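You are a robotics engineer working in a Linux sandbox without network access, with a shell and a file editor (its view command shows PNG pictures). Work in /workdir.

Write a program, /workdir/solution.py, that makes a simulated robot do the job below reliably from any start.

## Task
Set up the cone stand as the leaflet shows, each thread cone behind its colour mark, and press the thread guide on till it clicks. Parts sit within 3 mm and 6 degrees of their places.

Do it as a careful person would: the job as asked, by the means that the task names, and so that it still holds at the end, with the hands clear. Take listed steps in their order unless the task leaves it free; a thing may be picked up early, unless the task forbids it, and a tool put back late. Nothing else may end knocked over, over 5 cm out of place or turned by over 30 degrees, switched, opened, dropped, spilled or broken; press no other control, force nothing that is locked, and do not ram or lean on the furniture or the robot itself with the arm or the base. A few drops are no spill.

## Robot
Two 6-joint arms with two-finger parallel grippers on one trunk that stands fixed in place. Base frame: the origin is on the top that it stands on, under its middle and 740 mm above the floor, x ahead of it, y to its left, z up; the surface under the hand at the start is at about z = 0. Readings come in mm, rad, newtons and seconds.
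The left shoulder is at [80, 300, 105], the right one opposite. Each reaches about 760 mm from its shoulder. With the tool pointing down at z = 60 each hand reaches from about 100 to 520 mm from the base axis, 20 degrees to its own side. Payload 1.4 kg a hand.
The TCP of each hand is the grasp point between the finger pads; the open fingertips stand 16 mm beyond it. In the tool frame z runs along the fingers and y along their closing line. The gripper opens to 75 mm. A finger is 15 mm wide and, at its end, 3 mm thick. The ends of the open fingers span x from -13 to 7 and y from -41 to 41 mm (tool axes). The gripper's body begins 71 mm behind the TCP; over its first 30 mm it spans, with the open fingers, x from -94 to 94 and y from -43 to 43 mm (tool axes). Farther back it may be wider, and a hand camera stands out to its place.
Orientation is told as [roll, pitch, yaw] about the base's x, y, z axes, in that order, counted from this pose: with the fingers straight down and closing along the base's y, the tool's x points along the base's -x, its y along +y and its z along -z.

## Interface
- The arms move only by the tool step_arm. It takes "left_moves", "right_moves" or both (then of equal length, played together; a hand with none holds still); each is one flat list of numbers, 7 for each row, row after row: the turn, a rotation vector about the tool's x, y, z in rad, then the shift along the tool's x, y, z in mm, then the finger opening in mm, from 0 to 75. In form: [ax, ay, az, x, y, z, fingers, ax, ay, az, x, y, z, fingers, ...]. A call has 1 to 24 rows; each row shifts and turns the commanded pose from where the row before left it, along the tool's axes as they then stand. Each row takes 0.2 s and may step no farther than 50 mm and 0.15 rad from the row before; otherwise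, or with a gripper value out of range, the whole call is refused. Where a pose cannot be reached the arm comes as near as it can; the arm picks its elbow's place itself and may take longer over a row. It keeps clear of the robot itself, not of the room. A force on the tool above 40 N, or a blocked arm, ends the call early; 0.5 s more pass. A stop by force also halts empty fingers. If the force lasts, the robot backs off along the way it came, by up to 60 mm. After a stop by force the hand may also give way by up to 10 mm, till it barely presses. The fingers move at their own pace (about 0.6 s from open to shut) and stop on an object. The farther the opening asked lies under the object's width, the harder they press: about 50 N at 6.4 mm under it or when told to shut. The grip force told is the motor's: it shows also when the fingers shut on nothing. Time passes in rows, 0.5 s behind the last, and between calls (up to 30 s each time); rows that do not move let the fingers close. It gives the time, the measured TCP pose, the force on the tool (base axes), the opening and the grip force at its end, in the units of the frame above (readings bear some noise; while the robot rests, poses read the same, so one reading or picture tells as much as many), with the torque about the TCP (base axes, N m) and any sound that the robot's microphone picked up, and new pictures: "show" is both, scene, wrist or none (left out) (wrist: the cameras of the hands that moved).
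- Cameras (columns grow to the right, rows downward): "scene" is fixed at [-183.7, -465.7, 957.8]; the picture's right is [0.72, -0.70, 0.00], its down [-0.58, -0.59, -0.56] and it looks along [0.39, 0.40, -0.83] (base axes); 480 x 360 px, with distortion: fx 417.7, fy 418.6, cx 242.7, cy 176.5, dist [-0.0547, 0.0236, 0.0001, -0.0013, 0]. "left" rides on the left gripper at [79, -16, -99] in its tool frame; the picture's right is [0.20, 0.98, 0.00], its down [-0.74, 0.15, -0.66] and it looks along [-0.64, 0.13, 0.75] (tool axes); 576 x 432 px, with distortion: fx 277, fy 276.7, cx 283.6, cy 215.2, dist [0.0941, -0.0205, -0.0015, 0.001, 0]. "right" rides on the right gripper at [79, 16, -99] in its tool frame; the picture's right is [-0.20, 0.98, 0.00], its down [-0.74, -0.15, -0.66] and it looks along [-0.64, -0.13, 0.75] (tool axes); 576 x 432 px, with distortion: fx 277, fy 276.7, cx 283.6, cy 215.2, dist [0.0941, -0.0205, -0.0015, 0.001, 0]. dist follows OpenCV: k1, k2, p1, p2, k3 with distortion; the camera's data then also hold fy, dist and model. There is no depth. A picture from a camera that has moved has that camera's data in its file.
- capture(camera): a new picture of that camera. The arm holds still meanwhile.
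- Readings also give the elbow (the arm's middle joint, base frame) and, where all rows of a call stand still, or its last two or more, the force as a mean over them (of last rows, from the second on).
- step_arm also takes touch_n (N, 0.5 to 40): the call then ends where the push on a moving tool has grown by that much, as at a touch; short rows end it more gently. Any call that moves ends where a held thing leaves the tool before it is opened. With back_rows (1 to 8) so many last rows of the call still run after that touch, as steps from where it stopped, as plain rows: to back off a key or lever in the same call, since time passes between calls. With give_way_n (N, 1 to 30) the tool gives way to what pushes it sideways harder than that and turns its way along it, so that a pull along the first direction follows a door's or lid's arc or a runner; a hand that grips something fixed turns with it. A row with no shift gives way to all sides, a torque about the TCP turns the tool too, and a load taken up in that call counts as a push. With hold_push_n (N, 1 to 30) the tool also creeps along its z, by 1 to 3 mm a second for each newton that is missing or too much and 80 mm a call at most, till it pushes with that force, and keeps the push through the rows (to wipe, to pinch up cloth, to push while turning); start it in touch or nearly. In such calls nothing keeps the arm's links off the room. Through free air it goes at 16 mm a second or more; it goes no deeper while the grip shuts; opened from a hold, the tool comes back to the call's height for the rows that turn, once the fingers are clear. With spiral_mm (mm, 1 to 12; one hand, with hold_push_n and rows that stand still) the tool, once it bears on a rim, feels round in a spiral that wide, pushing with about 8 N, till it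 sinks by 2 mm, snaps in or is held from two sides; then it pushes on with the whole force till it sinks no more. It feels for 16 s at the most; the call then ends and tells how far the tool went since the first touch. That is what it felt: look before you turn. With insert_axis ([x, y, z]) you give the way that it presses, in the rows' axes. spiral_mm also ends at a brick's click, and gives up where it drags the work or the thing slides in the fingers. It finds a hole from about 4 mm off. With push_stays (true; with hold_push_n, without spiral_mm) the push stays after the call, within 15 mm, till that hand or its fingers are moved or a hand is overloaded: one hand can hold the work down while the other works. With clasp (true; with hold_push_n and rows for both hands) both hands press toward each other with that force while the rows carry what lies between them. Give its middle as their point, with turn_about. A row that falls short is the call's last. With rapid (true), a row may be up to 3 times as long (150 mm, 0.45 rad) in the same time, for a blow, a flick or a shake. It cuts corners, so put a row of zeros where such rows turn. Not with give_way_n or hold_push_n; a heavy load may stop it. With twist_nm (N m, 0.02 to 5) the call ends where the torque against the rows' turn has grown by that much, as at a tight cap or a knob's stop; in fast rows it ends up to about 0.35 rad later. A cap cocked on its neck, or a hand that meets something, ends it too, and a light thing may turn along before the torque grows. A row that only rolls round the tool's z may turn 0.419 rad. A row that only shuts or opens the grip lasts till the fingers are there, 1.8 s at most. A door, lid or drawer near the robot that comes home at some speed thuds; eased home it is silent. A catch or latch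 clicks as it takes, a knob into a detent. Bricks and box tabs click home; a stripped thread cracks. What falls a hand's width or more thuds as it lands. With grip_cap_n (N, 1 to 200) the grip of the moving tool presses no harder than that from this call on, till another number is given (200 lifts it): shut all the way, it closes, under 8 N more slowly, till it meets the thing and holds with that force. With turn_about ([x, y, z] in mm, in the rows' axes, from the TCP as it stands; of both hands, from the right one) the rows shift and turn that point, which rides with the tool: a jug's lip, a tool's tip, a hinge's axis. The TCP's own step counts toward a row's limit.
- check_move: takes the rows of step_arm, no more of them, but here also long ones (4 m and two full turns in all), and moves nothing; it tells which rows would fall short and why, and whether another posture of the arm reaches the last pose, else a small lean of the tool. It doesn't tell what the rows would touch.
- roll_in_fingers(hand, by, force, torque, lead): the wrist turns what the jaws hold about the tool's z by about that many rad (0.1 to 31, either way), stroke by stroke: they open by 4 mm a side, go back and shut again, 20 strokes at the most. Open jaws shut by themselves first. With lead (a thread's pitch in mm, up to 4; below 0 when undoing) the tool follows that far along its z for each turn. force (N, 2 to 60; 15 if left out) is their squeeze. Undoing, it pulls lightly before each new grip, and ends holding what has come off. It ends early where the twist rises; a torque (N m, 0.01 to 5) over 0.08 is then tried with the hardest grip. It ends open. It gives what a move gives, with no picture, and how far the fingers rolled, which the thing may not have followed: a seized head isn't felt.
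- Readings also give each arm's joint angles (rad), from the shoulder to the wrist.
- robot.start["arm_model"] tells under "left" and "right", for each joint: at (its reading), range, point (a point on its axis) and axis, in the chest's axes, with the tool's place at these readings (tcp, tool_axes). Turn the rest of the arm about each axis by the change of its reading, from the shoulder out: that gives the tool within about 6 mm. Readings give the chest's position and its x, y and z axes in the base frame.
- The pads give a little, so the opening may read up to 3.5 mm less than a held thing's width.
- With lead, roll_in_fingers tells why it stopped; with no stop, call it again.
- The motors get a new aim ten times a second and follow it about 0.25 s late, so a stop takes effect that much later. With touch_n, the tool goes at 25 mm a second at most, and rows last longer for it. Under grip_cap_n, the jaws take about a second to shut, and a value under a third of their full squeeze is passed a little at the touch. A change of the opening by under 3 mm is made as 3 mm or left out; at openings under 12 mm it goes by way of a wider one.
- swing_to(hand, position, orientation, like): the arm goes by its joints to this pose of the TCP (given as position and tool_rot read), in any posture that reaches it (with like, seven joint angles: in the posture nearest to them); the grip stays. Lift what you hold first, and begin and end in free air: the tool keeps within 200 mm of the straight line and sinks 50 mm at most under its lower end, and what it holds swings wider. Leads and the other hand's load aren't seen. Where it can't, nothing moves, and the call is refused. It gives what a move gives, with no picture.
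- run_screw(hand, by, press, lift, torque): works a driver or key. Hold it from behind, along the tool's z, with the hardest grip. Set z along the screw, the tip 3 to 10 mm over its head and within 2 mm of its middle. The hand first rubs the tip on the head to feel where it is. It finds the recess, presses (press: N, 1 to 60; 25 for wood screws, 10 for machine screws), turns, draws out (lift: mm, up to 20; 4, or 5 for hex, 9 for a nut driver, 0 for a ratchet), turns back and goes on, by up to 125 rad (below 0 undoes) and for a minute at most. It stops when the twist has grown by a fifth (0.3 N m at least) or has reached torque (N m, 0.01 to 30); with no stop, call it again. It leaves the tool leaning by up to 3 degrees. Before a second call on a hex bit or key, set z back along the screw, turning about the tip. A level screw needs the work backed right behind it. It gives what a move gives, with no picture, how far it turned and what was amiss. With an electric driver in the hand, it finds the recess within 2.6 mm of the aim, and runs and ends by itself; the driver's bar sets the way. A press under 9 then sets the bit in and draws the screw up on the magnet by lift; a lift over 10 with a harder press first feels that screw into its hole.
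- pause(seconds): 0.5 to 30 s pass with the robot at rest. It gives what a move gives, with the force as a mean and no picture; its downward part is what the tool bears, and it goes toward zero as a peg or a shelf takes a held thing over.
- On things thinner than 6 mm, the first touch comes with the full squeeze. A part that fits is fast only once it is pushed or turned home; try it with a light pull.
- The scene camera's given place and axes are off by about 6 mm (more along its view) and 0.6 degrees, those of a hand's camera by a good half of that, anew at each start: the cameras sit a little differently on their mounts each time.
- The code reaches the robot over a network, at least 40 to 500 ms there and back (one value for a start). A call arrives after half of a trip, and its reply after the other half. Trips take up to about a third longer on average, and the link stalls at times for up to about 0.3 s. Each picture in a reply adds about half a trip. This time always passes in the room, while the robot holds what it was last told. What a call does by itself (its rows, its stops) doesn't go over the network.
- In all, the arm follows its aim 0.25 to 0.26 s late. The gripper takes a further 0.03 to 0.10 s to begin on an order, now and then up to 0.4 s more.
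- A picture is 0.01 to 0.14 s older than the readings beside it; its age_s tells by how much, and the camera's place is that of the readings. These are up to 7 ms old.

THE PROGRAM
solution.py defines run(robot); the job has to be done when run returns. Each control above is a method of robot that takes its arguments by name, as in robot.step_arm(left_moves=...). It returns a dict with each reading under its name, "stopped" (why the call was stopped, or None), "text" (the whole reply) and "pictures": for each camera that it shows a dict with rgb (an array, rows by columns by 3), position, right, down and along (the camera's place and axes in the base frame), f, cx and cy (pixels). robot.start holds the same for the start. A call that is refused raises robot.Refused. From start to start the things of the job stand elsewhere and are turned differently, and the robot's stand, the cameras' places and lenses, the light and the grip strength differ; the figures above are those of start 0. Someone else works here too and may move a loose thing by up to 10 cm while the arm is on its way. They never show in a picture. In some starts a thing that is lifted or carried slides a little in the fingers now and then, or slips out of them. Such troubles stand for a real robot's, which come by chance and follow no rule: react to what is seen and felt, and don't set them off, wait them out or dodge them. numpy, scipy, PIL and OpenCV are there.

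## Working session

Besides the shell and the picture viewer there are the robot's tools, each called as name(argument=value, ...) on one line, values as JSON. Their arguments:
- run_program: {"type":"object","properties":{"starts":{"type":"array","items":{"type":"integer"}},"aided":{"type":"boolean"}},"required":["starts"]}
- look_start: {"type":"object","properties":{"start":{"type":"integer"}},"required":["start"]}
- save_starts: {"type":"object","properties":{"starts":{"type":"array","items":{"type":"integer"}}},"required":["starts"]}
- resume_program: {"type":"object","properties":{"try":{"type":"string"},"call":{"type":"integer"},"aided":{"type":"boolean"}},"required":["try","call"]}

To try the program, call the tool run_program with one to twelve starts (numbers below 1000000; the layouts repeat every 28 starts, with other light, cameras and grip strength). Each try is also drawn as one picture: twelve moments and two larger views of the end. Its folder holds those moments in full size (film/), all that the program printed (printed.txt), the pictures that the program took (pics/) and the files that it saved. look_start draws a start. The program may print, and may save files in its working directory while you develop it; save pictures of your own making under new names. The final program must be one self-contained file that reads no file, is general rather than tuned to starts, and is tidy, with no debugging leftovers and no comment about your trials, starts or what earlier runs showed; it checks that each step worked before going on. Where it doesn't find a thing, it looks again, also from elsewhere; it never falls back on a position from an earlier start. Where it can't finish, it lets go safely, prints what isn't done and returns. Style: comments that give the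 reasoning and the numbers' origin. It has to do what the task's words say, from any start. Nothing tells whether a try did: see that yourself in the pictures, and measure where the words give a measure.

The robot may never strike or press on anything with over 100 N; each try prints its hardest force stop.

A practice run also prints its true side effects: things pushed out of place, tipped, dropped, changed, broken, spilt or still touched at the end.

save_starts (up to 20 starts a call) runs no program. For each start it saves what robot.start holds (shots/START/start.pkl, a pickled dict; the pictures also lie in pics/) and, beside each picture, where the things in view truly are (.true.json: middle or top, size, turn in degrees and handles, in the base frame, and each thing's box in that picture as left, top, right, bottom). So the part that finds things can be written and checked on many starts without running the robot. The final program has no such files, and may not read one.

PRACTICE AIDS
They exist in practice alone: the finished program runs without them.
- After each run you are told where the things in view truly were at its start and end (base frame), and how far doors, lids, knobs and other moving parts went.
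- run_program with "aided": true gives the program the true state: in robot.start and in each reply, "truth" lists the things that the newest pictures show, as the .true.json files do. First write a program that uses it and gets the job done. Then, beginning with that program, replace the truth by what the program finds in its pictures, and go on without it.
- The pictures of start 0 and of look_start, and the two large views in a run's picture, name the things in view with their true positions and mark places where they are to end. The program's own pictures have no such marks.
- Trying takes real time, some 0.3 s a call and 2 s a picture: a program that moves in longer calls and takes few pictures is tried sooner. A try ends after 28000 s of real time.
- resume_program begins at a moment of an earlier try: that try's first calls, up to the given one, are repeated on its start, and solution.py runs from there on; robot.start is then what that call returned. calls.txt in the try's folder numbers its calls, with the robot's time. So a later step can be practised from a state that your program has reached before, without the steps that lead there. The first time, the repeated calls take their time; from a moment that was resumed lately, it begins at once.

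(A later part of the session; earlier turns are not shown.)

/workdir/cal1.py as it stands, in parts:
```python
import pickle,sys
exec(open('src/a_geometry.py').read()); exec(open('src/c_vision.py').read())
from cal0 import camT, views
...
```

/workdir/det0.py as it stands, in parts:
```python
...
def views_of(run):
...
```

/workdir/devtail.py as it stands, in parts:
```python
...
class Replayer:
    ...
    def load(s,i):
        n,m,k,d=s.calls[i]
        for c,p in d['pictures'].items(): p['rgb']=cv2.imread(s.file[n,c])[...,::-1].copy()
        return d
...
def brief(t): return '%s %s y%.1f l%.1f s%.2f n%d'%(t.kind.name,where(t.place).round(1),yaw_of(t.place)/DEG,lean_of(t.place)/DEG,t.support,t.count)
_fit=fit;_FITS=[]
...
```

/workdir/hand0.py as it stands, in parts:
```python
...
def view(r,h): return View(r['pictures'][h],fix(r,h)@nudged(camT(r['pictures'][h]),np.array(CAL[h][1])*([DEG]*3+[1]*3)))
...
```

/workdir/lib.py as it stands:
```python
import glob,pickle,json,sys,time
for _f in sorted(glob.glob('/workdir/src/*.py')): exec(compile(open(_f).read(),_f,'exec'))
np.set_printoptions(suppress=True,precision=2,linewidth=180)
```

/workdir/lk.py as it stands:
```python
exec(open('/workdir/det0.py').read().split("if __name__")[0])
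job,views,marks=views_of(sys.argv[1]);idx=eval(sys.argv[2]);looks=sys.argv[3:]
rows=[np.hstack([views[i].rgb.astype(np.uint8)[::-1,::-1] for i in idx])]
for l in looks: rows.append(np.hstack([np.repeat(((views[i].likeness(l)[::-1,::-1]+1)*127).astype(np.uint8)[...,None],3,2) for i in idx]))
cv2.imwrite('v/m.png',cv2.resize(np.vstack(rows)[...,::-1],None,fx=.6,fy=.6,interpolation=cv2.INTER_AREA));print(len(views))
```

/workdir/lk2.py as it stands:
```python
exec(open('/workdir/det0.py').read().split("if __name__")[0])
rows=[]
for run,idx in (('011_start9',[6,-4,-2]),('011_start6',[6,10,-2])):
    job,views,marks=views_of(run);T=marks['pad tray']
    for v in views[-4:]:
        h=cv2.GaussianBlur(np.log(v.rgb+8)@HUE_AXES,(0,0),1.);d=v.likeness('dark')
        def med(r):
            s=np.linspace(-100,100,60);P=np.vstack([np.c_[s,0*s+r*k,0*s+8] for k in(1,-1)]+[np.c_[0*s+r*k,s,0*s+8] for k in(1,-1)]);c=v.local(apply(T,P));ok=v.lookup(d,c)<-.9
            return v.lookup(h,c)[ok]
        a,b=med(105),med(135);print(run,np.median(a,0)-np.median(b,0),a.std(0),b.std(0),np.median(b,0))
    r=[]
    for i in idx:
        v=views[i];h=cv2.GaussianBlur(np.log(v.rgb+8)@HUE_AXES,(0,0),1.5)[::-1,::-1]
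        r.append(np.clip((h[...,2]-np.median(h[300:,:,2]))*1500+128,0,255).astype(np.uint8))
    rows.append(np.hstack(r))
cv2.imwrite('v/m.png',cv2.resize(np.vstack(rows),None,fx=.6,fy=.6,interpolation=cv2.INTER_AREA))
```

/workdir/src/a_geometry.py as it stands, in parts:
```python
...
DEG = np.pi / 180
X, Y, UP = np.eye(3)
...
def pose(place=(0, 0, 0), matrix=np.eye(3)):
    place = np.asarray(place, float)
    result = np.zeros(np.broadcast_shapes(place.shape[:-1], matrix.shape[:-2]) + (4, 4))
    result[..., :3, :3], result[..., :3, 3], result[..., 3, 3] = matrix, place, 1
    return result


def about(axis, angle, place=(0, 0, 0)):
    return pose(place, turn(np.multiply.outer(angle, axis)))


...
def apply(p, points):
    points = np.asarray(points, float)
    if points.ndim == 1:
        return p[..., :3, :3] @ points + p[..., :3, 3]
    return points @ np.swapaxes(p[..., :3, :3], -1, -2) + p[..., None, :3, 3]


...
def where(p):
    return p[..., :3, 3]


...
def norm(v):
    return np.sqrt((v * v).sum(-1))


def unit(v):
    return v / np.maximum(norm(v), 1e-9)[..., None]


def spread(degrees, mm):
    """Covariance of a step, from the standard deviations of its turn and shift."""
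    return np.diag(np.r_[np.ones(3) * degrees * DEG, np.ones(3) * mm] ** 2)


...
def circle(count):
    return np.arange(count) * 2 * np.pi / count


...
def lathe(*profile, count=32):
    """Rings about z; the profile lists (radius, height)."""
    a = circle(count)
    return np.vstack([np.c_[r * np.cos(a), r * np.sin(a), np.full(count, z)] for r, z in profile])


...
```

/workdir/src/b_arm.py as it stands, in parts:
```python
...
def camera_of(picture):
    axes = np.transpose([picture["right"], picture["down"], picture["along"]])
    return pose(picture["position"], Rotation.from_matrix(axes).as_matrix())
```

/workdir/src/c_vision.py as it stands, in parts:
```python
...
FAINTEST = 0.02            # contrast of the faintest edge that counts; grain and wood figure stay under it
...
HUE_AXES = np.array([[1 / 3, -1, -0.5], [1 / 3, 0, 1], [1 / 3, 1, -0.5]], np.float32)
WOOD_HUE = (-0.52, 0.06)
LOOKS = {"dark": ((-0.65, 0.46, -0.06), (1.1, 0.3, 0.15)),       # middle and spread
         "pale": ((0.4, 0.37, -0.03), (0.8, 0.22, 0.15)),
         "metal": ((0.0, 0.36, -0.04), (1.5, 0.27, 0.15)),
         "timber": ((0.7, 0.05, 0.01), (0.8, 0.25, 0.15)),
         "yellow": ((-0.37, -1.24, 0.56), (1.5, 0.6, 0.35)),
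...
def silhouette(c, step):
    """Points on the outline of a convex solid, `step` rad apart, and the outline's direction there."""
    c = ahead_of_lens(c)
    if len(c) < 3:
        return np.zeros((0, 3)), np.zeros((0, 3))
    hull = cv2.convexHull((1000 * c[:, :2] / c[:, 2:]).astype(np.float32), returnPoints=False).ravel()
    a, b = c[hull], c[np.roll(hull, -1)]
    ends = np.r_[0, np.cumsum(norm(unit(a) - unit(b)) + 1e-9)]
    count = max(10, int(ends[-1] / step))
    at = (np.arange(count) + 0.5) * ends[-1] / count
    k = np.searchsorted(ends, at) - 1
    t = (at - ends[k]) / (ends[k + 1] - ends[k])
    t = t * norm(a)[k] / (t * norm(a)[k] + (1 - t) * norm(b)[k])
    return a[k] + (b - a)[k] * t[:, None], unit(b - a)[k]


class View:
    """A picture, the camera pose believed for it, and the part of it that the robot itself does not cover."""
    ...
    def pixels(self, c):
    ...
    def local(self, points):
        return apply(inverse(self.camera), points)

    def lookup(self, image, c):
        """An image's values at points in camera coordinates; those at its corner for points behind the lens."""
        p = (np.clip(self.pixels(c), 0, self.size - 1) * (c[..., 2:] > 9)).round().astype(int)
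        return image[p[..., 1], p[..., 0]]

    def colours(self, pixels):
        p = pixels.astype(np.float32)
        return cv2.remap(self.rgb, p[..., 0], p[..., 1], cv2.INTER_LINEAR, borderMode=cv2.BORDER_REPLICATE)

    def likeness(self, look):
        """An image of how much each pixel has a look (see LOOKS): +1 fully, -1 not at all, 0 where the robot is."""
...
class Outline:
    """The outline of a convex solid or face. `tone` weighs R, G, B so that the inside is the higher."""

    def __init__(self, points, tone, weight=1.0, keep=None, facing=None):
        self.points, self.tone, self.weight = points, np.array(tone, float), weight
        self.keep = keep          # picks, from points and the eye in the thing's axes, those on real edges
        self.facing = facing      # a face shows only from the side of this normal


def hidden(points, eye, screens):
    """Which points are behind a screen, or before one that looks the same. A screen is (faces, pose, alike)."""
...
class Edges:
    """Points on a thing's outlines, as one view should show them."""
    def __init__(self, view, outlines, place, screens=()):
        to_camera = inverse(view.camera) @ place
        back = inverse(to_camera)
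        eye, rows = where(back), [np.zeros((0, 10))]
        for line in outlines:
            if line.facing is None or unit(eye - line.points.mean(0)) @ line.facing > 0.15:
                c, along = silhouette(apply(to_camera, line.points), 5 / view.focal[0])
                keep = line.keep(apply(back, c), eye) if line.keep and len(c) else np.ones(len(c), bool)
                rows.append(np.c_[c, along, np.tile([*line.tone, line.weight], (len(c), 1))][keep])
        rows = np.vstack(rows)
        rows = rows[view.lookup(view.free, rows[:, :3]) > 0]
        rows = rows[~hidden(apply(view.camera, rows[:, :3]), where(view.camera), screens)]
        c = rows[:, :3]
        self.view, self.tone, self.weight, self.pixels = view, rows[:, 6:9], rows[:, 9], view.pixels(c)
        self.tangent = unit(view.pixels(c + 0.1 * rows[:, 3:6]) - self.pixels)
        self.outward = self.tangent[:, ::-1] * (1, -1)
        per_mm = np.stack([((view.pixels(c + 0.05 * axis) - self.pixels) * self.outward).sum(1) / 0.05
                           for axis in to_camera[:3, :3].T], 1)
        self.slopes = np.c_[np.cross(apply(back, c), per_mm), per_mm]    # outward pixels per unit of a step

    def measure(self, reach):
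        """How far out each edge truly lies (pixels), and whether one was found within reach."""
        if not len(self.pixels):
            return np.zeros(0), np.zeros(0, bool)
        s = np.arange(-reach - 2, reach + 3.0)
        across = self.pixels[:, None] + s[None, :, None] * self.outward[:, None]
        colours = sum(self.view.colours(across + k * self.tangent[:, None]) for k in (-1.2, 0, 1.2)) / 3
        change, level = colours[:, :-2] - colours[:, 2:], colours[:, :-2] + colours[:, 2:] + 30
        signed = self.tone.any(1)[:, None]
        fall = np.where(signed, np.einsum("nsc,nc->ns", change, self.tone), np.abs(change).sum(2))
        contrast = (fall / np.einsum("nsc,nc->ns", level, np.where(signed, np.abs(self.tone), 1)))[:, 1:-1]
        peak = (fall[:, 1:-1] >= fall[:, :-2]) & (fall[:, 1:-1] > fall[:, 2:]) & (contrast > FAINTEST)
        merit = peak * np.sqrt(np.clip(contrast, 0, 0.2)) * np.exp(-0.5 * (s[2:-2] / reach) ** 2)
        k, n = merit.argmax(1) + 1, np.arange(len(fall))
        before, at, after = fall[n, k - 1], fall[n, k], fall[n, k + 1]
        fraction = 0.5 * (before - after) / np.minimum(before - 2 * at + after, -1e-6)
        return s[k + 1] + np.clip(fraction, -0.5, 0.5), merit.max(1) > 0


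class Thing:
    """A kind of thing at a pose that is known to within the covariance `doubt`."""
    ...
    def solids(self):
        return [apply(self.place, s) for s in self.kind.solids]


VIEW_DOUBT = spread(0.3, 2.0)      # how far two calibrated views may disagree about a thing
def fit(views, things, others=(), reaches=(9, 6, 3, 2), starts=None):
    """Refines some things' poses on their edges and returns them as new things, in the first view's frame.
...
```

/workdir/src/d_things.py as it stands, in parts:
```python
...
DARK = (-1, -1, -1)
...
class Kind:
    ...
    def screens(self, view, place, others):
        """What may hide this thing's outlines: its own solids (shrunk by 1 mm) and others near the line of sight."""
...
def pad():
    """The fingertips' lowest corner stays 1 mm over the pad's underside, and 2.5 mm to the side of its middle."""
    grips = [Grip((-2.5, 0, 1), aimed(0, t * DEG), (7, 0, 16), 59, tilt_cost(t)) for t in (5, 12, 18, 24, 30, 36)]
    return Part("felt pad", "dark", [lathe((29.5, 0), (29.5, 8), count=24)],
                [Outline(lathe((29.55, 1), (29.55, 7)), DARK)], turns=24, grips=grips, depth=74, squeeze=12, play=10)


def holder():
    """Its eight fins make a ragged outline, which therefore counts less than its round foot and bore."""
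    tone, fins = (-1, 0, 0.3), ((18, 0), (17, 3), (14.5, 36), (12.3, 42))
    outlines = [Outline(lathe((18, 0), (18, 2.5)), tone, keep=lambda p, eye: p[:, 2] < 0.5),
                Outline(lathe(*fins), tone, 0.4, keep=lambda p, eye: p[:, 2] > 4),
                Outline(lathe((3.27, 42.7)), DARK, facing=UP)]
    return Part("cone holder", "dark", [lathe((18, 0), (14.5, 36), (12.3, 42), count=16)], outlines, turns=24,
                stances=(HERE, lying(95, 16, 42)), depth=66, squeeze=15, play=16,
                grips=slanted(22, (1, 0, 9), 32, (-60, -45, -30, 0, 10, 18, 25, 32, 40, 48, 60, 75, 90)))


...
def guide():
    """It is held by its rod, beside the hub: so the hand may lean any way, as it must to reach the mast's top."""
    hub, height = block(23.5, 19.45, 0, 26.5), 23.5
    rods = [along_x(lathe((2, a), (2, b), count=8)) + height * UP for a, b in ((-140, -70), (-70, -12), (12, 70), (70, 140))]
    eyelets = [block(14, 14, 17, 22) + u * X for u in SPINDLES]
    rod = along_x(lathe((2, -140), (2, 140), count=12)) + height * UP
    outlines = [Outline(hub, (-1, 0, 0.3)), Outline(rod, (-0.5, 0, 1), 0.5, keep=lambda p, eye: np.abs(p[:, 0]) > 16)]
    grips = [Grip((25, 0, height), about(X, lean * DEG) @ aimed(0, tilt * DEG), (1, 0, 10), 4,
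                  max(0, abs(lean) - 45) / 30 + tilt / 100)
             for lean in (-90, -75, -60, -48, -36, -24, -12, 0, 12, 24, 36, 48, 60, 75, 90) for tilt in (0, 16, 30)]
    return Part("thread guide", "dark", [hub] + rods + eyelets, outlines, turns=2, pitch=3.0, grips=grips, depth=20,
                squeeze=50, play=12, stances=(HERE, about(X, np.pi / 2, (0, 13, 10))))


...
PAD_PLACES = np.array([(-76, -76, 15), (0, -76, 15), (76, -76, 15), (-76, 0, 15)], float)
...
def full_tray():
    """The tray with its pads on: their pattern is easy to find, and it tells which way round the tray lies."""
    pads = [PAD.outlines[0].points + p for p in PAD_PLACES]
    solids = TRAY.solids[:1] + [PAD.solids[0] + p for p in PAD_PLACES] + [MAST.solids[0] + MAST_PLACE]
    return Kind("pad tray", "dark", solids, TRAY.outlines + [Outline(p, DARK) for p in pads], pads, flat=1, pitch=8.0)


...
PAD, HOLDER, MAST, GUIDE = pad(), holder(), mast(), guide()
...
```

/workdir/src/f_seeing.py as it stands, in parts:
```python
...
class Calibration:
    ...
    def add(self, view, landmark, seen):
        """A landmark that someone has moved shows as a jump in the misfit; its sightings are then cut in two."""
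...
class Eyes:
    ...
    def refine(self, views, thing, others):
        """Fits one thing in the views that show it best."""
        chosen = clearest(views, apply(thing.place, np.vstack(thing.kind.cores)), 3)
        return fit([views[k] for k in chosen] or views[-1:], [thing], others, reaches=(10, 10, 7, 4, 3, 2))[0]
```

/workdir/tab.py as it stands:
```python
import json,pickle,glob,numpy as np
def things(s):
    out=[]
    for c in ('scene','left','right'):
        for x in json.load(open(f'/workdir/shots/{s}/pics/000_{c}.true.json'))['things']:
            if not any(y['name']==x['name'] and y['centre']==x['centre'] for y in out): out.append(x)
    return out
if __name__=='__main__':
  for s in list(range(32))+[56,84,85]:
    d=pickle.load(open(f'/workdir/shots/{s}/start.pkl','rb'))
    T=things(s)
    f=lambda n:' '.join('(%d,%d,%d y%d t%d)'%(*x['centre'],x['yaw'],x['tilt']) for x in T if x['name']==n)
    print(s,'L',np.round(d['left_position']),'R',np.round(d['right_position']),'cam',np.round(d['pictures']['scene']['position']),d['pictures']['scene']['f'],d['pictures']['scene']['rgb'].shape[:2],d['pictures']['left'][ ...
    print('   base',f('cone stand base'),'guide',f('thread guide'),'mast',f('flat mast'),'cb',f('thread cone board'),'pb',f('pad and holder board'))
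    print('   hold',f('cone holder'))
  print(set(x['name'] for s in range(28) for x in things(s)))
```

View /workdir/v/m.png

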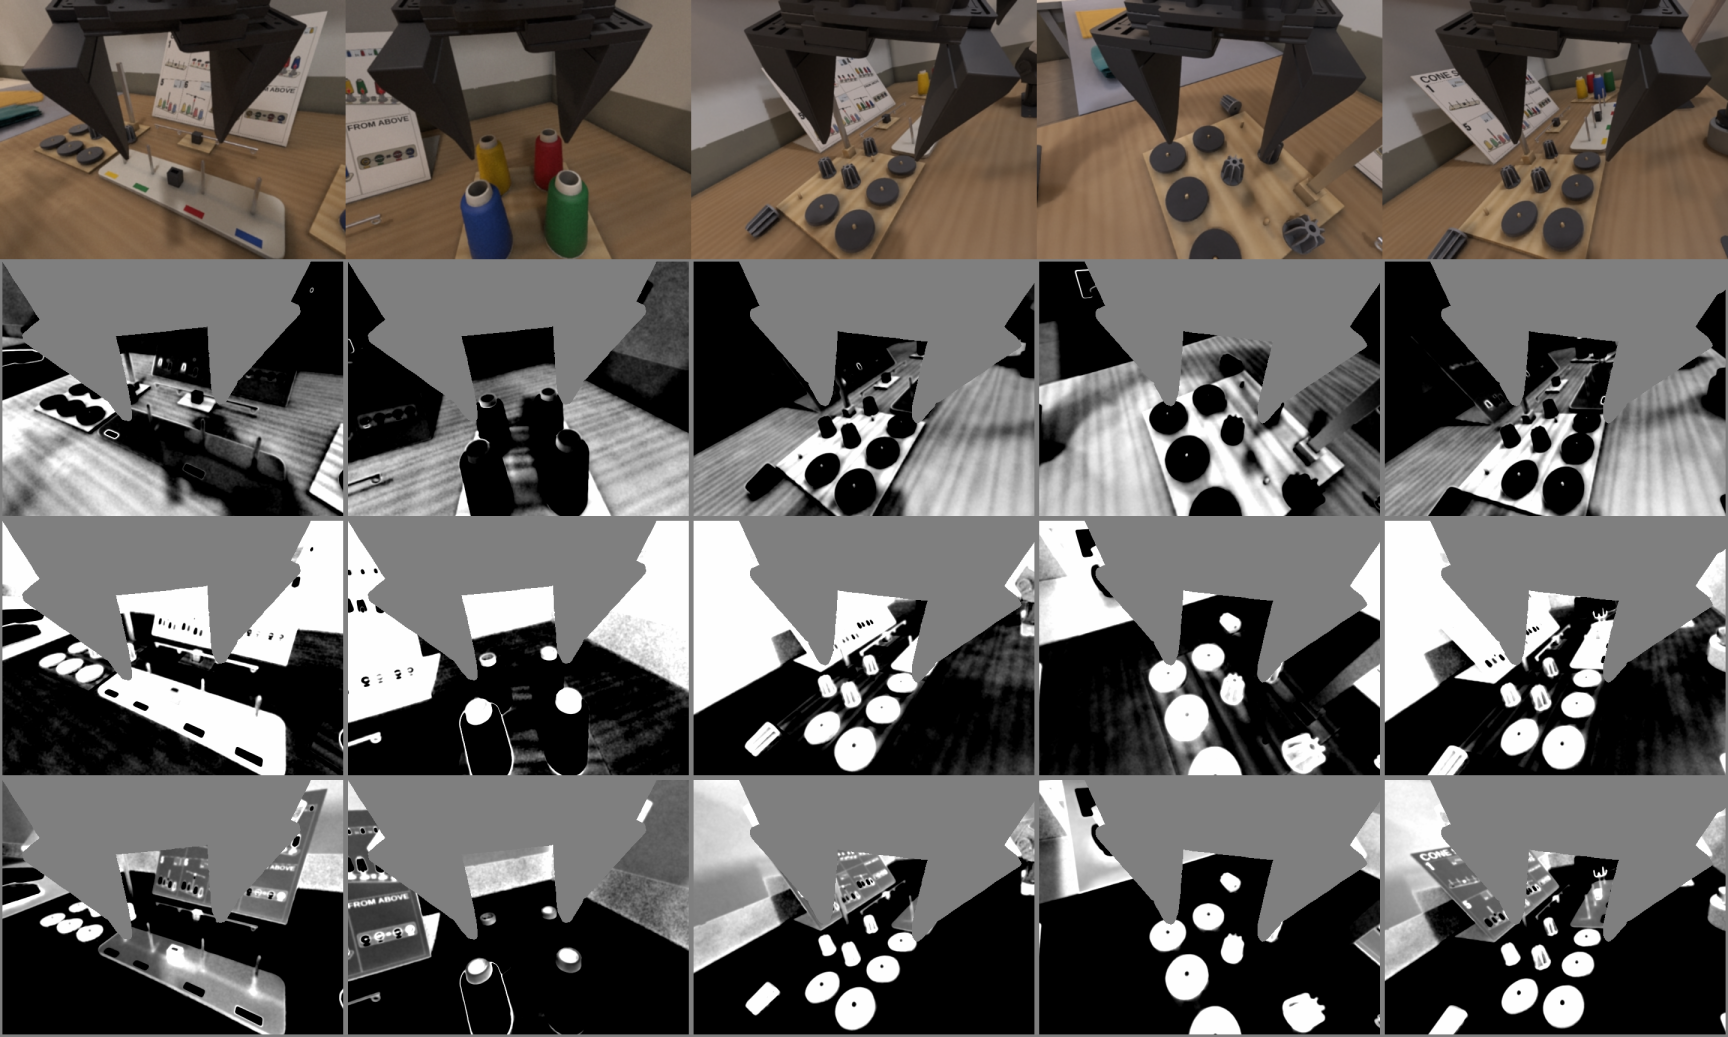

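```bash
cd /workdir; sed -i 's/\bmarks\b/lm/g' det0.py lk.py lk2.py; cat >> lk2.py <<'E'
from tab import things
for s in range(0,32):
    d=pickle.load(open(f'shots/{s}/start.pkl','rb'));p=d['pictures']['scene'];v=View(p,camera_of(p));T=things(s)
    t=[t for t in T if t['name']=='flat mast']
    if not t: continue
    T=about(UP,t[0]['yaw']*DEG,(*t[0]['centre'][:2],0))@pose((-76,-76,0))
    h=cv2.GaussianBlur(np.log(v.rgb+8)@HUE_AXES,(0,0),1.);d=v.likeness('dark')
    try: a,b=med(95),med(140);print(s,(np.median(a,0)-np.median(b,0)).round(3).tolist().__repr__()[:60].replace('000000','')[:0],'%.2f %.3f %.3f'%tuple(np.median(a,0)-np.median(b,0)),np.median(b,0),end=' | ')
    except Exception: pass
E
python3 lk2.py
```

```text
011_start9 [0.14 0.05 0.02] [0.18 0.06 0.01] [0.18 0.03 0.01] [ 4.64 -0.51  0.02]
011_start9 [0.18 0.05 0.02] [0.14 0.04 0.01] [0.17 0.03 0.  ] [ 4.59 -0.51  0.02]
011_start9 [0.21 0.04 0.02] [0.13 0.05 0.01] [0.15 0.04 0.01] [ 4.66 -0.48  0.02]
011_start9 [0.15 0.05 0.02] [0.17 0.06 0.01] [0.11 0.03 0.  ] [ 4.6  -0.5   0.02]
011_start6 [0.22 0.05 0.02] [0.09 0.04 0.01] [0.15 0.03 0.  ] [ 4.66 -0.46  0.04]
011_start6 [0.26 0.05 0.02] [0.13 0.04 0.01] [0.13 0.04 0.01] [ 4.64 -0.47  0.04]
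011_start6 [0.2  0.05 0.02] [0.16 0.03 0.01] [0.11 0.02 0.  ] [ 4.63 -0.47  0.04]
011_start6 [0.19 0.03 0.02] [0.14 0.06 0.01] [0.18 0.07 0.01] [ 4.56 -0.44  0.04]
0  0.10 0.026 0.024 [ 4.73 -0.49  0.04] | 1  0.06 0.047 0.019 [ 4.82 -0.47  0.03] | 2  0.08 0.043 0.014 [ 4.68 -0.56  0.05] | 3  0.08 0.049 0.014 [ 4.64 -0.49  0.04] | 4  0.15 0.046 0.018 [ 4.71 -0.47  0.03] | 5  0.21 0.072 0.022 [ 4.55 -0.43  0.05] | 6  0.15 0.058 0.018 [ 4.68 -0.42  0.05] | 7  0.10 0.048 0.017 [ 4.75 -0.42  0.05] | 8  0.26 0.099 0.009 [ 4.51 -0.63  0.07] | 9  0.06 0.024 0.006 [ 4.59 -0.45  0.04] | 10  0.04 0.038 0.014 [ 4.66 -0.61  0.04] | 11  -0.07 0.014 0.009 [ 4.95 -0.41  0.04] | 12  0.26 0.059 0.021 [ 4.61 -0.4   0.04] | 13  0.08 0.075 0.012 [ 4.75 -0.46  0.03] | 14  -0.08 0.062 -0.007 [ 4.61 -0.58  0.05] | 15  0.03 0.088 -0.007 [ 4.84 -0.69  0.07] | 16  0.07 0.072 0.013 [ 4.84 -0.64  0.05] | 17  0.08 0.048 0.015 [ 4.75 -0.5   0.04] | 18  0.07 0.044 0.016 [ 4.74 -0.56  0.03] | 19  -0.03 0.012 0.015 [ 4.56 -0.52  0.06] | 20  0.06 0.099 0.009 [ 4.62 -0.57  0.05] | 22  -0.08 0.031 0.002 [ 4.77 -0.41  0.07] | 23  0.02 0.054 0.014 [ 4.81 -0.57  0.03] | 24  0.20 0.059 0.016 [ 4.79 -0.55  0.05] | 25  0.07 0.043 0.018 [ 4.55 -0.41  0.05] | 26  0.07 0.061 0.010 [ 4.66 -0.63  0.07] | 27  -0.07 0.045 0.009 [ 4.81 -0.63  0.03] | 28  0.11 0.052 0.021 [ 4.72 -0.56  0.05] | 29  0.03 0.046 0.014 [ 4.83 -0.45  0.04] | 30  0.16 0.053 0.011 [ 4.79 -0.43  0.06] | 31  0.08 0.043 0.014 [ 4.69 -0.52  0.05] | 
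```

View /workdir/v/m.png

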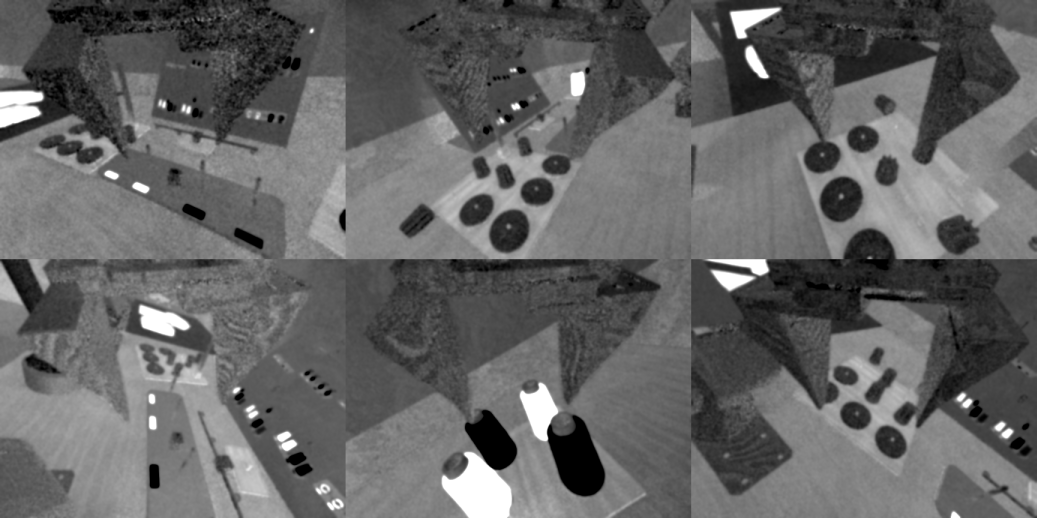

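```bash
cd /workdir; python3 - <<'E'
p='src/c_vision.py';s=open(p).read()
s=s.replace('''"metal": ((0.0, 0.36, -0.04), (1.5, 0.27, 0.15)),''','''"metal": ((0.0, 0.3, -0.045), (2.0, 0.33, 0.06)),''')
s=s.replace('''"timber": ((0.7, 0.05, 0.01), (0.8, 0.25, 0.15)),''','''"timber": ((0.3, 0.09, 0.04), (2.0, 0.16, 0.04)),''')
s=s.replace('''(-0.52, 0.06)''','''(-0.52, 0.045)''')
open(p,'w').write(s)
E
cat >> devtail.py <<'E'
def zoom(views,t,others=(),size=300,refit=True):
    ims=[]
    for v in views:
        th=_fit([v],[Thing(t.kind,t.place,VIEW_DOUBT)],others,(4,2,2))[0] if refit and v is not views[0] else t
        c=v.pixels(v.local(apply(th.place,np.vstack(t.kind.cores))));m=(c.min(0)+c.max(0))/2;k=size/(np.ptp(c,axis=0).max()*1.35)
        M=np.array([[-k,0,size/2+k*m[0]],[0,-k,size/2+k*m[1]]]);im=cv2.warpAffine((255*(v.rgb/255)**.6*(.7+.3*v.free[...,None])).astype(np.uint8),M,(size,size),flags=cv2.INTER_CUBIC)
        e=Edges(v,t.kind.outlines,th.place,t.kind.screens(v,th.place,[(o.kind,o.place) for o in others if o is not t]));off,seen=e.measure(2)
        for p,ok in zip(e.pixels@M[:,:2].T+M[:,2],seen&(abs(off)<.9)): cv2.circle(im,tuple(np.round(p*8).astype(int)),12,(0,255,0) if ok else (255,0,0),-1,cv2.LINE_AA,3)
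        ims.append(im[...,::-1])
    return ims
E
cat > z1.py <<'E'
exec(open('/workdir/det0.py').read().split("if __name__")[0])
job,views,lm=views_of('011_start9');e=job.eyes;rows=[]
for t in (Thing(PAD,pose((264,174,15)),spread(1,4)),Thing(HOLDER,about(UP,-175*DEG,(430,314,0))@HOLDER.stances[1],spread(10,6)),Thing(HOLDER,about(UP,-85*DEG,(430,314,0))@HOLDER.stances[1],spread(10,6)),Thing(HOLDER,about(UP,95*DEG,(430,314,0))@HOLDER.stances[1],spread(10,6))):
    f=e.refine(views,t,[]);print(brief(f),apply(f.place,f.kind.middle));rows.append(np.hstack(zoom(views[-4:],f)))
cv2.imwrite('v/m.png',np.vstack(rows))
E
python3 z1.py
```

```text
felt pad [264.6 174.6  11.4] y0.0 l0.6 s0.92 n90 [264.55 174.65  15.36]
cone holder [453.2 314.7   6.9] y-173.4 l80.5 s0.38 n27 [432.7  312.13  10.35]
cone holder [427.3 329.4  12.6] y92.6 l94.5 s0.35 n24 [432.61 309.13  10.9 ]
cone holder [431.2 291.6  16. ] y-86.3 l98.6 s0.53 n24 [431.76 312.38  12.88]
```

View /workdir/v/m.png

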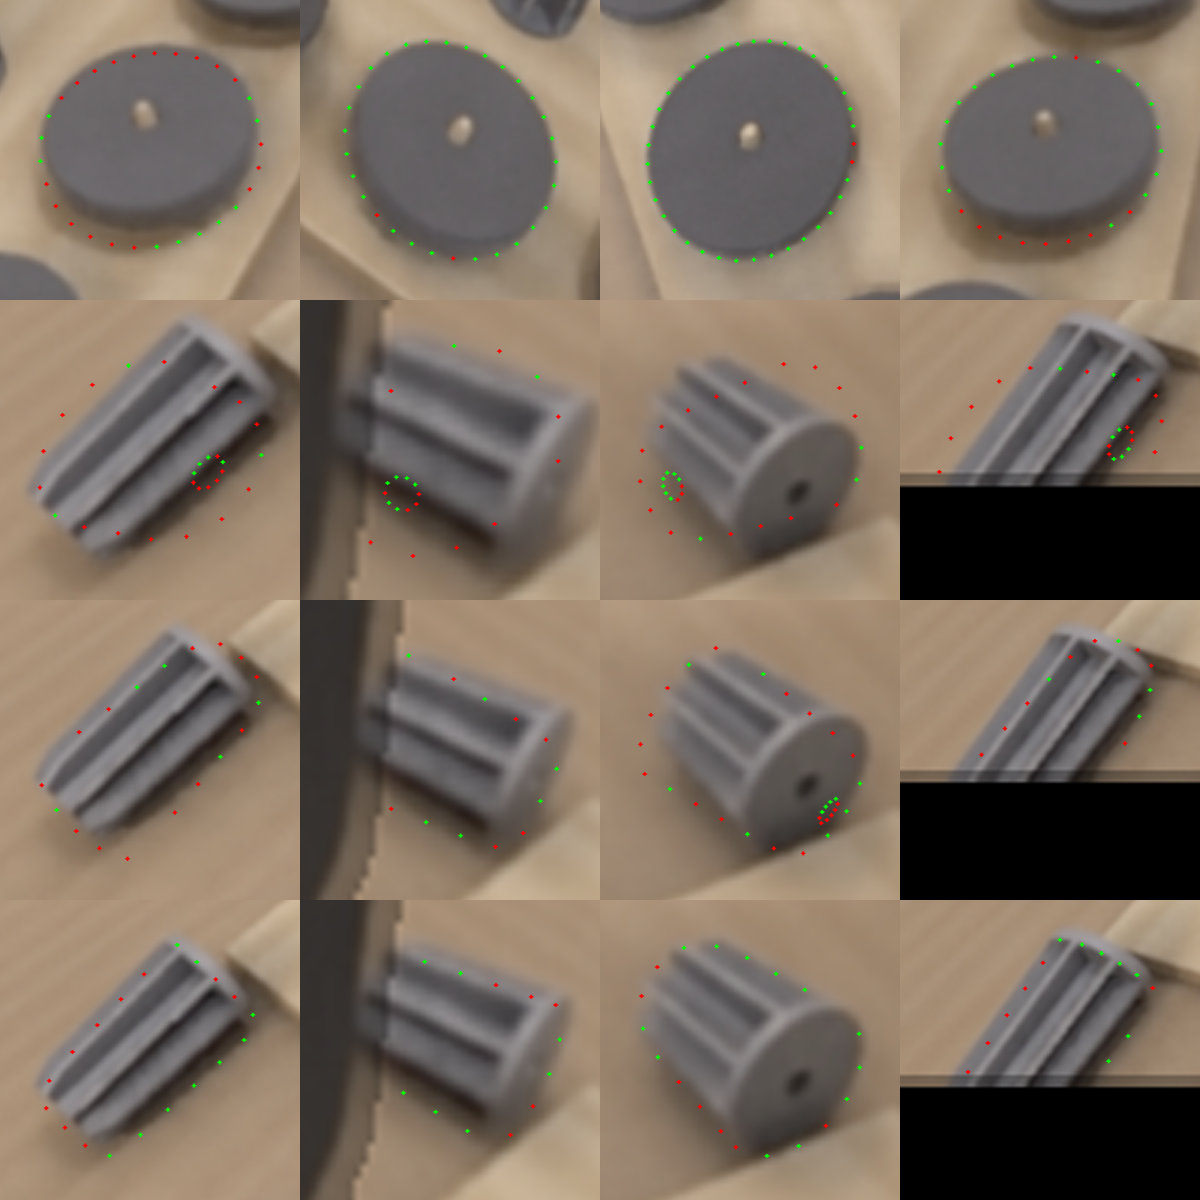

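```bash
cd /workdir; python3 - <<'E'
p='src/c_vision.py';s=open(p).read()
s=s.replace('''    """The outline of a convex solid or face. `tone` weighs R, G, B so that the inside is the higher."""

    def __init__(self, points, tone, weight=1.0, keep=None, facing=None):
        self.points, self.tone, self.weight = points, np.array(tone, float), weight
''','''    """The outline of a convex solid or face. `tone` weighs R, G, B so that the inside is the higher.

    `greyer` adds the ratio of blue to red, which tells grey things from wood and ignores their shadows and ribs.
    """

    def __init__(self, points, tone, weight=1.0, keep=None, facing=None, greyer=0.0):
        self.points, self.weight = points, weight
        self.tone = np.r_[np.divide(tone, np.abs(tone).sum() or 1), greyer]
''')
s=s.replace("eye, rows = where(back), [np.zeros((0, 10))]","eye, rows = where(back), [np.zeros((0, 11))]")
s=s.replace("view, rows[:, 6:9], rows[:, 9], view.pixels(c)","view, rows[:, 6:10], rows[:, 10], view.pixels(c)")
s=s.replace("silhouette(apply(to_camera, line.points), 5 / view.focal[0])","silhouette(apply(to_camera, line.points), 4 / view.focal[0])")
s=s.replace("count = max(10, int(ends[-1] / step))","count = max(8, int(ends[-1] / step))")
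i=s.index("        change, level = colours");j=s.index("        k, n = merit")
s=s[:i]+'''        grey = np.log((colours[..., 2] + 8) / (colours[..., 0] + 8)) * colours.mean((1, 2))[:, None]
        change, level = colours[:, :-2] - colours[:, 2:], (colours[:, :-2] + colours[:, 2:]).mean(2) + 30
        fall = np.where(self.tone[:, :3].any(1)[:, None], np.einsum("nsc,nc->ns", change, self.tone[:, :3]),
                        np.abs(change).mean(2)) + self.tone[:, 3:] * (grey[:, :-2] - grey[:, 2:])
        contrast = (fall / level)[:, 1:-1]
        peak = (fall[:, 1:-1] >= fall[:, :-2]) & (fall[:, 1:-1] > fall[:, 2:]) & (contrast > FAINTEST)
        merit = peak * np.sqrt(np.clip(contrast, 0, 0.3)) * np.exp(-0.5 * (s[2:-2] / reach) ** 2)
'''+s[j:]
open(p,'w').write(s)
p='src/d_things.py';s=open(p).read()
s=s.replace("[Outline(lathe((29.55, 1), (29.55, 7)), DARK)]","[Outline(lathe((29.55, 1), (29.55, 7)), DARK, greyer=1.5)]")
s=s.replace('''    tone, fins = (-1, 0, 0.3), ((18, 0), (17, 3), (14.5, 36), (12.3, 42))
    outlines = [Outline(lathe((18, 0), (18, 2.5)), tone, keep=lambda p, eye: p[:, 2] < 0.5),
                Outline(lathe(*fins), tone, 0.4, keep=lambda p, eye: p[:, 2] > 4),
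                Outline(lathe((3.27, 42.7)), DARK, facing=UP)]
''','''    whole = lathe((18, 0), (18, 2.5), (14.2, 36), (12, 42))
    outlines = [Outline(whole, DARK, keep=lambda p, eye: p[:, 2] < 4, greyer=2.5),
                Outline(whole, DARK, 0.5, keep=lambda p, eye: p[:, 2] >= 4, greyer=2.5),
                Outline(lathe((3.27, 42.7)), DARK, facing=UP), Outline(lathe((3.27, 0)), DARK, facing=-UP)]
''')
s=s.replace("TRAY.outlines + [Outline(p, DARK) for p in pads]","TRAY.outlines + [Outline(p, DARK, greyer=1.5) for p in pads]")
s=s.replace("outlines = [Outline(hub, (-1, 0, 0.3)), ","outlines = [Outline(hub, DARK, greyer=1.5), ")
open(p,'w').write(s)
E
sed -i 's/Thing(HOLDER,about(UP,-175\*DEG,(430,314,0))@HOLDER.stances\[1\],spread(10,6)),/Thing(HOLDER,pose((341,173,8)),spread(10,6)),/' z1.py; python3 z1.py
```

```text
felt pad [264.6 175.2   9.7] y-0.0 l0.5 s0.98 n118 [264.58 175.2   13.72]
cone holder [341.5 173.2   7.3] y-0.0 l2.4 s0.73 n76 [340.74 172.81  28.32]
cone holder [435.2 330.8  12. ] y95.0 l94.7 s0.39 n35 [435.57 309.88  10.26]
cone holder [432.8 292.   15.6] y-84.9 l94.6 s0.79 n64 [432.53 312.89  13.93]
```

View /workdir/v/m.png

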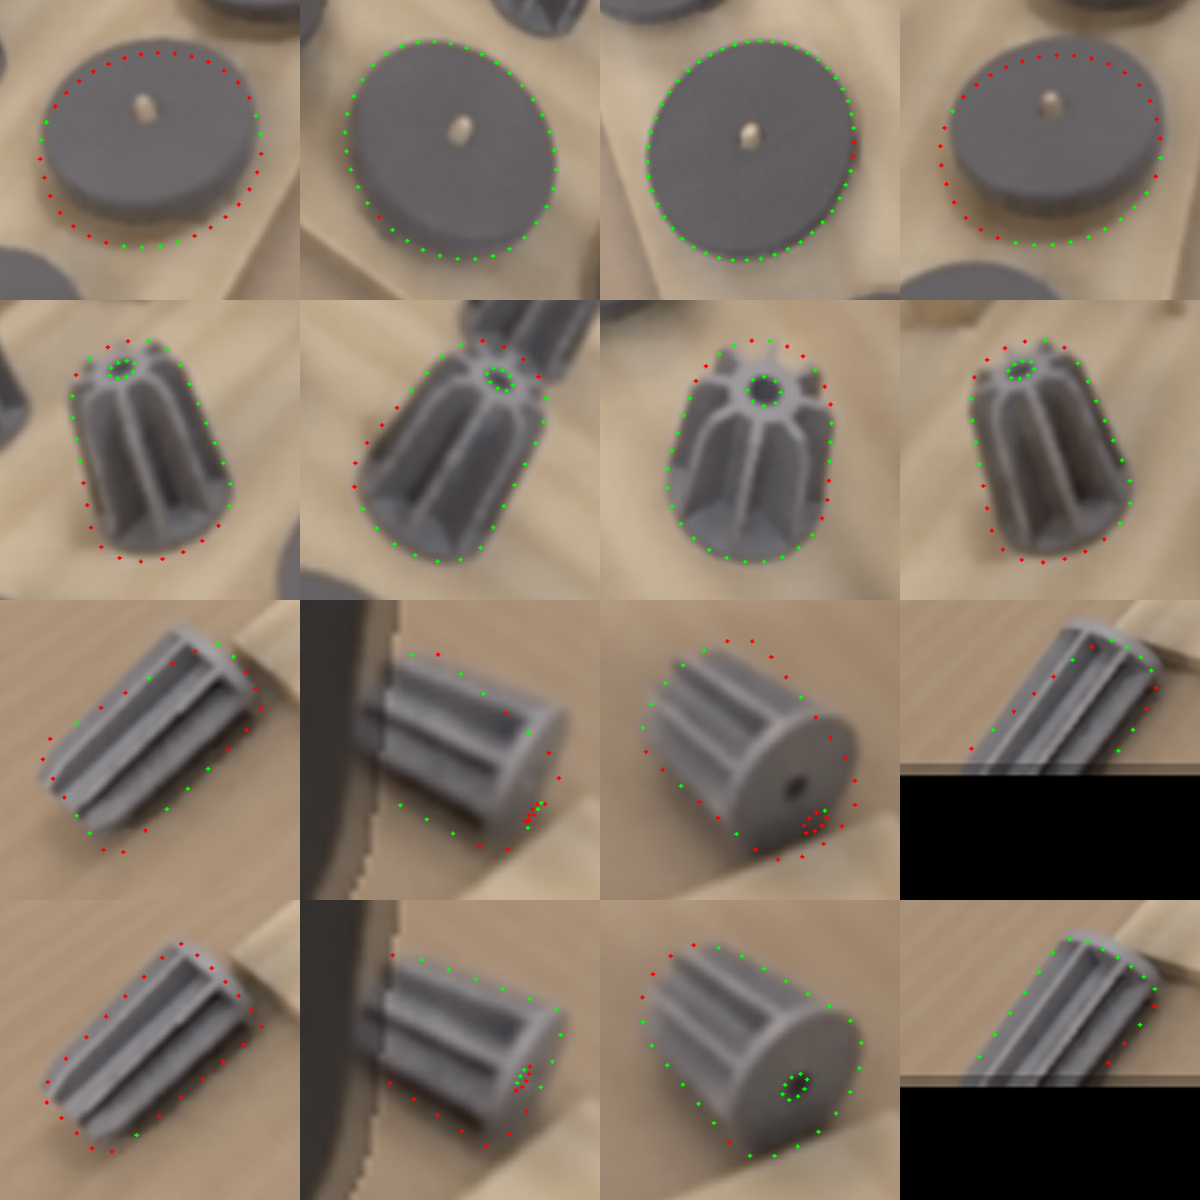

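```bash
cd /workdir; python3 - <<'E'
from tab import things
seen=set()
for t in things(0):
    if t['name'] not in seen: seen.add(t['name']);print({k:v for k,v in t.items() if k not in('box','centre')})
E
cat > z2.py <<'E'
exec(open('/workdir/det0.py').read().split("if __name__")[0])
for run in ('011_start9','011_start6','010'):
  job,views,lm=views_of(run);T=lm['pad tray'];B=lm['base']
  for g in (0,.7,1.5,3):
    PAD.outlines[0].tone[3]=g;rows=[]
    for v in views:
        for p in PAD_PLACES:
            t=Thing(PAD,T@pose(p),spread(.2,3));d=norm(where(t.place)-where(v.camera))
            if v.lookup(v.free,v.local(apply(t.place,PAD.solids[0]))).mean()<.95 or d>400: continue
            f,=fit([v],[t],reaches=(5,3,2,2))
            if f.support<.75: continue
            ray=unit(where(t.place)-where(v.camera));rows.append((d,(where(f.place)-where(t.place))@ray,-ray[2],f.support))
    r=np.array(rows);print(run,g,len(r),'depth err %.1f +- %.1f'%(r[:,1].mean(),r[:,1].std()),'d %.0f'%r[:,0].mean(),'px/side %.2f'%np.mean(r[:,1]/r[:,0]*29.55*277/r[:,0]),'sup %.2f'%r[:,3].mean())
E
python3 z2.py
```

```text
{'name': 'cone stand base', 'size': [344.0, 96.0, 84.0], 'yaw': -91.0, 'tilt': 0, 'foot_top_z': [0.0, 84.0]}
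{'name': 'flat mast', 'size': [14.0, 8.0, 196.0], 'yaw': -91.0, 'tilt': 0, 'foot_top_z': [8.0, 204.0]}
{'name': 'felt pad', 'size': [59.0, 59.0, 8.0], 'yaw': -91.0, 'tilt': 0, 'foot_top_z': [15.0, 23.0]}
{'name': 'cone holder', 'size': [36.0, 36.0, 42.0], 'yaw': -91.0, 'tilt': 0, 'foot_top_z': [8.0, 50.0]}
{'name': 'yellow thread cone', 'size': [54.0, 54.0, 106.0], 'yaw': -70.0, 'tilt': 0, 'foot_top_z': [8.0, 114.0]}
{'name': 'green thread cone', 'size': [54.0, 54.0, 106.0], 'yaw': -70.0, 'tilt': 0, 'foot_top_z': [8.0, 114.0]}
{'name': 'red thread cone', 'size': [54.0, 54.0, 106.0], 'yaw': -70.0, 'tilt': 0, 'foot_top_z': [8.0, 114.0]}
{'name': 'blue thread cone', 'size': [54.0, 54.0, 106.0], 'yaw': -70.0, 'tilt': 0, 'foot_top_z': [8.0, 114.0]}
{'name': 'thread guide', 'size': [280.0, 20.0, 27.0], 'yaw': 83.0, 'tilt': 0, 'foot_top_z': [8.0, 35.0]}
{'name': 'pad and holder board', 'size': [224.0, 224.0, 34.0], 'yaw': -91.0, 'tilt': 0, 'foot_top_z': [0.0, 34.0]}
011_start9 0 16 depth err 2.9 +- 1.1 d 322 px/side 0.26 sup 0.91
011_start9 0.7 15 depth err 3.8 +- 1.1 d 317 px/side 0.33 sup 0.94
011_start9 1.5 14 depth err 4.2 +- 1.4 d 317 px/side 0.38 sup 0.90
011_start9 3 10 depth err 4.9 +- 2.1 d 313 px/side 0.47 sup 0.91
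011_start6 0 10 depth err 3.0 +- 1.0 d 294 px/side 0.31 sup 0.95
011_start6 0.7 11 depth err 3.8 +- 1.3 d 296 px/side 0.39 sup 0.98
011_start6 1.5 11 depth err 5.0 +- 1.2 d 296 px/side 0.50 sup 0.97
011_start6 3 10 depth err 6.4 +- 0.7 d 288 px/side 0.65 sup 0.96
010 0 14 depth err 3.1 +- 0.9 d 311 px/side 0.29 sup 0.92
010 0.7 14 depth err 4.0 +- 1.0 d 311 px/side 0.37 sup 0.96
010 1.5 13 depth err 4.9 +- 1.5 d 309 px/side 0.45 sup 0.96
010 3 12 depth err 5.8 +- 1.7 d 302 px/side 0.56 sup 0.96
```

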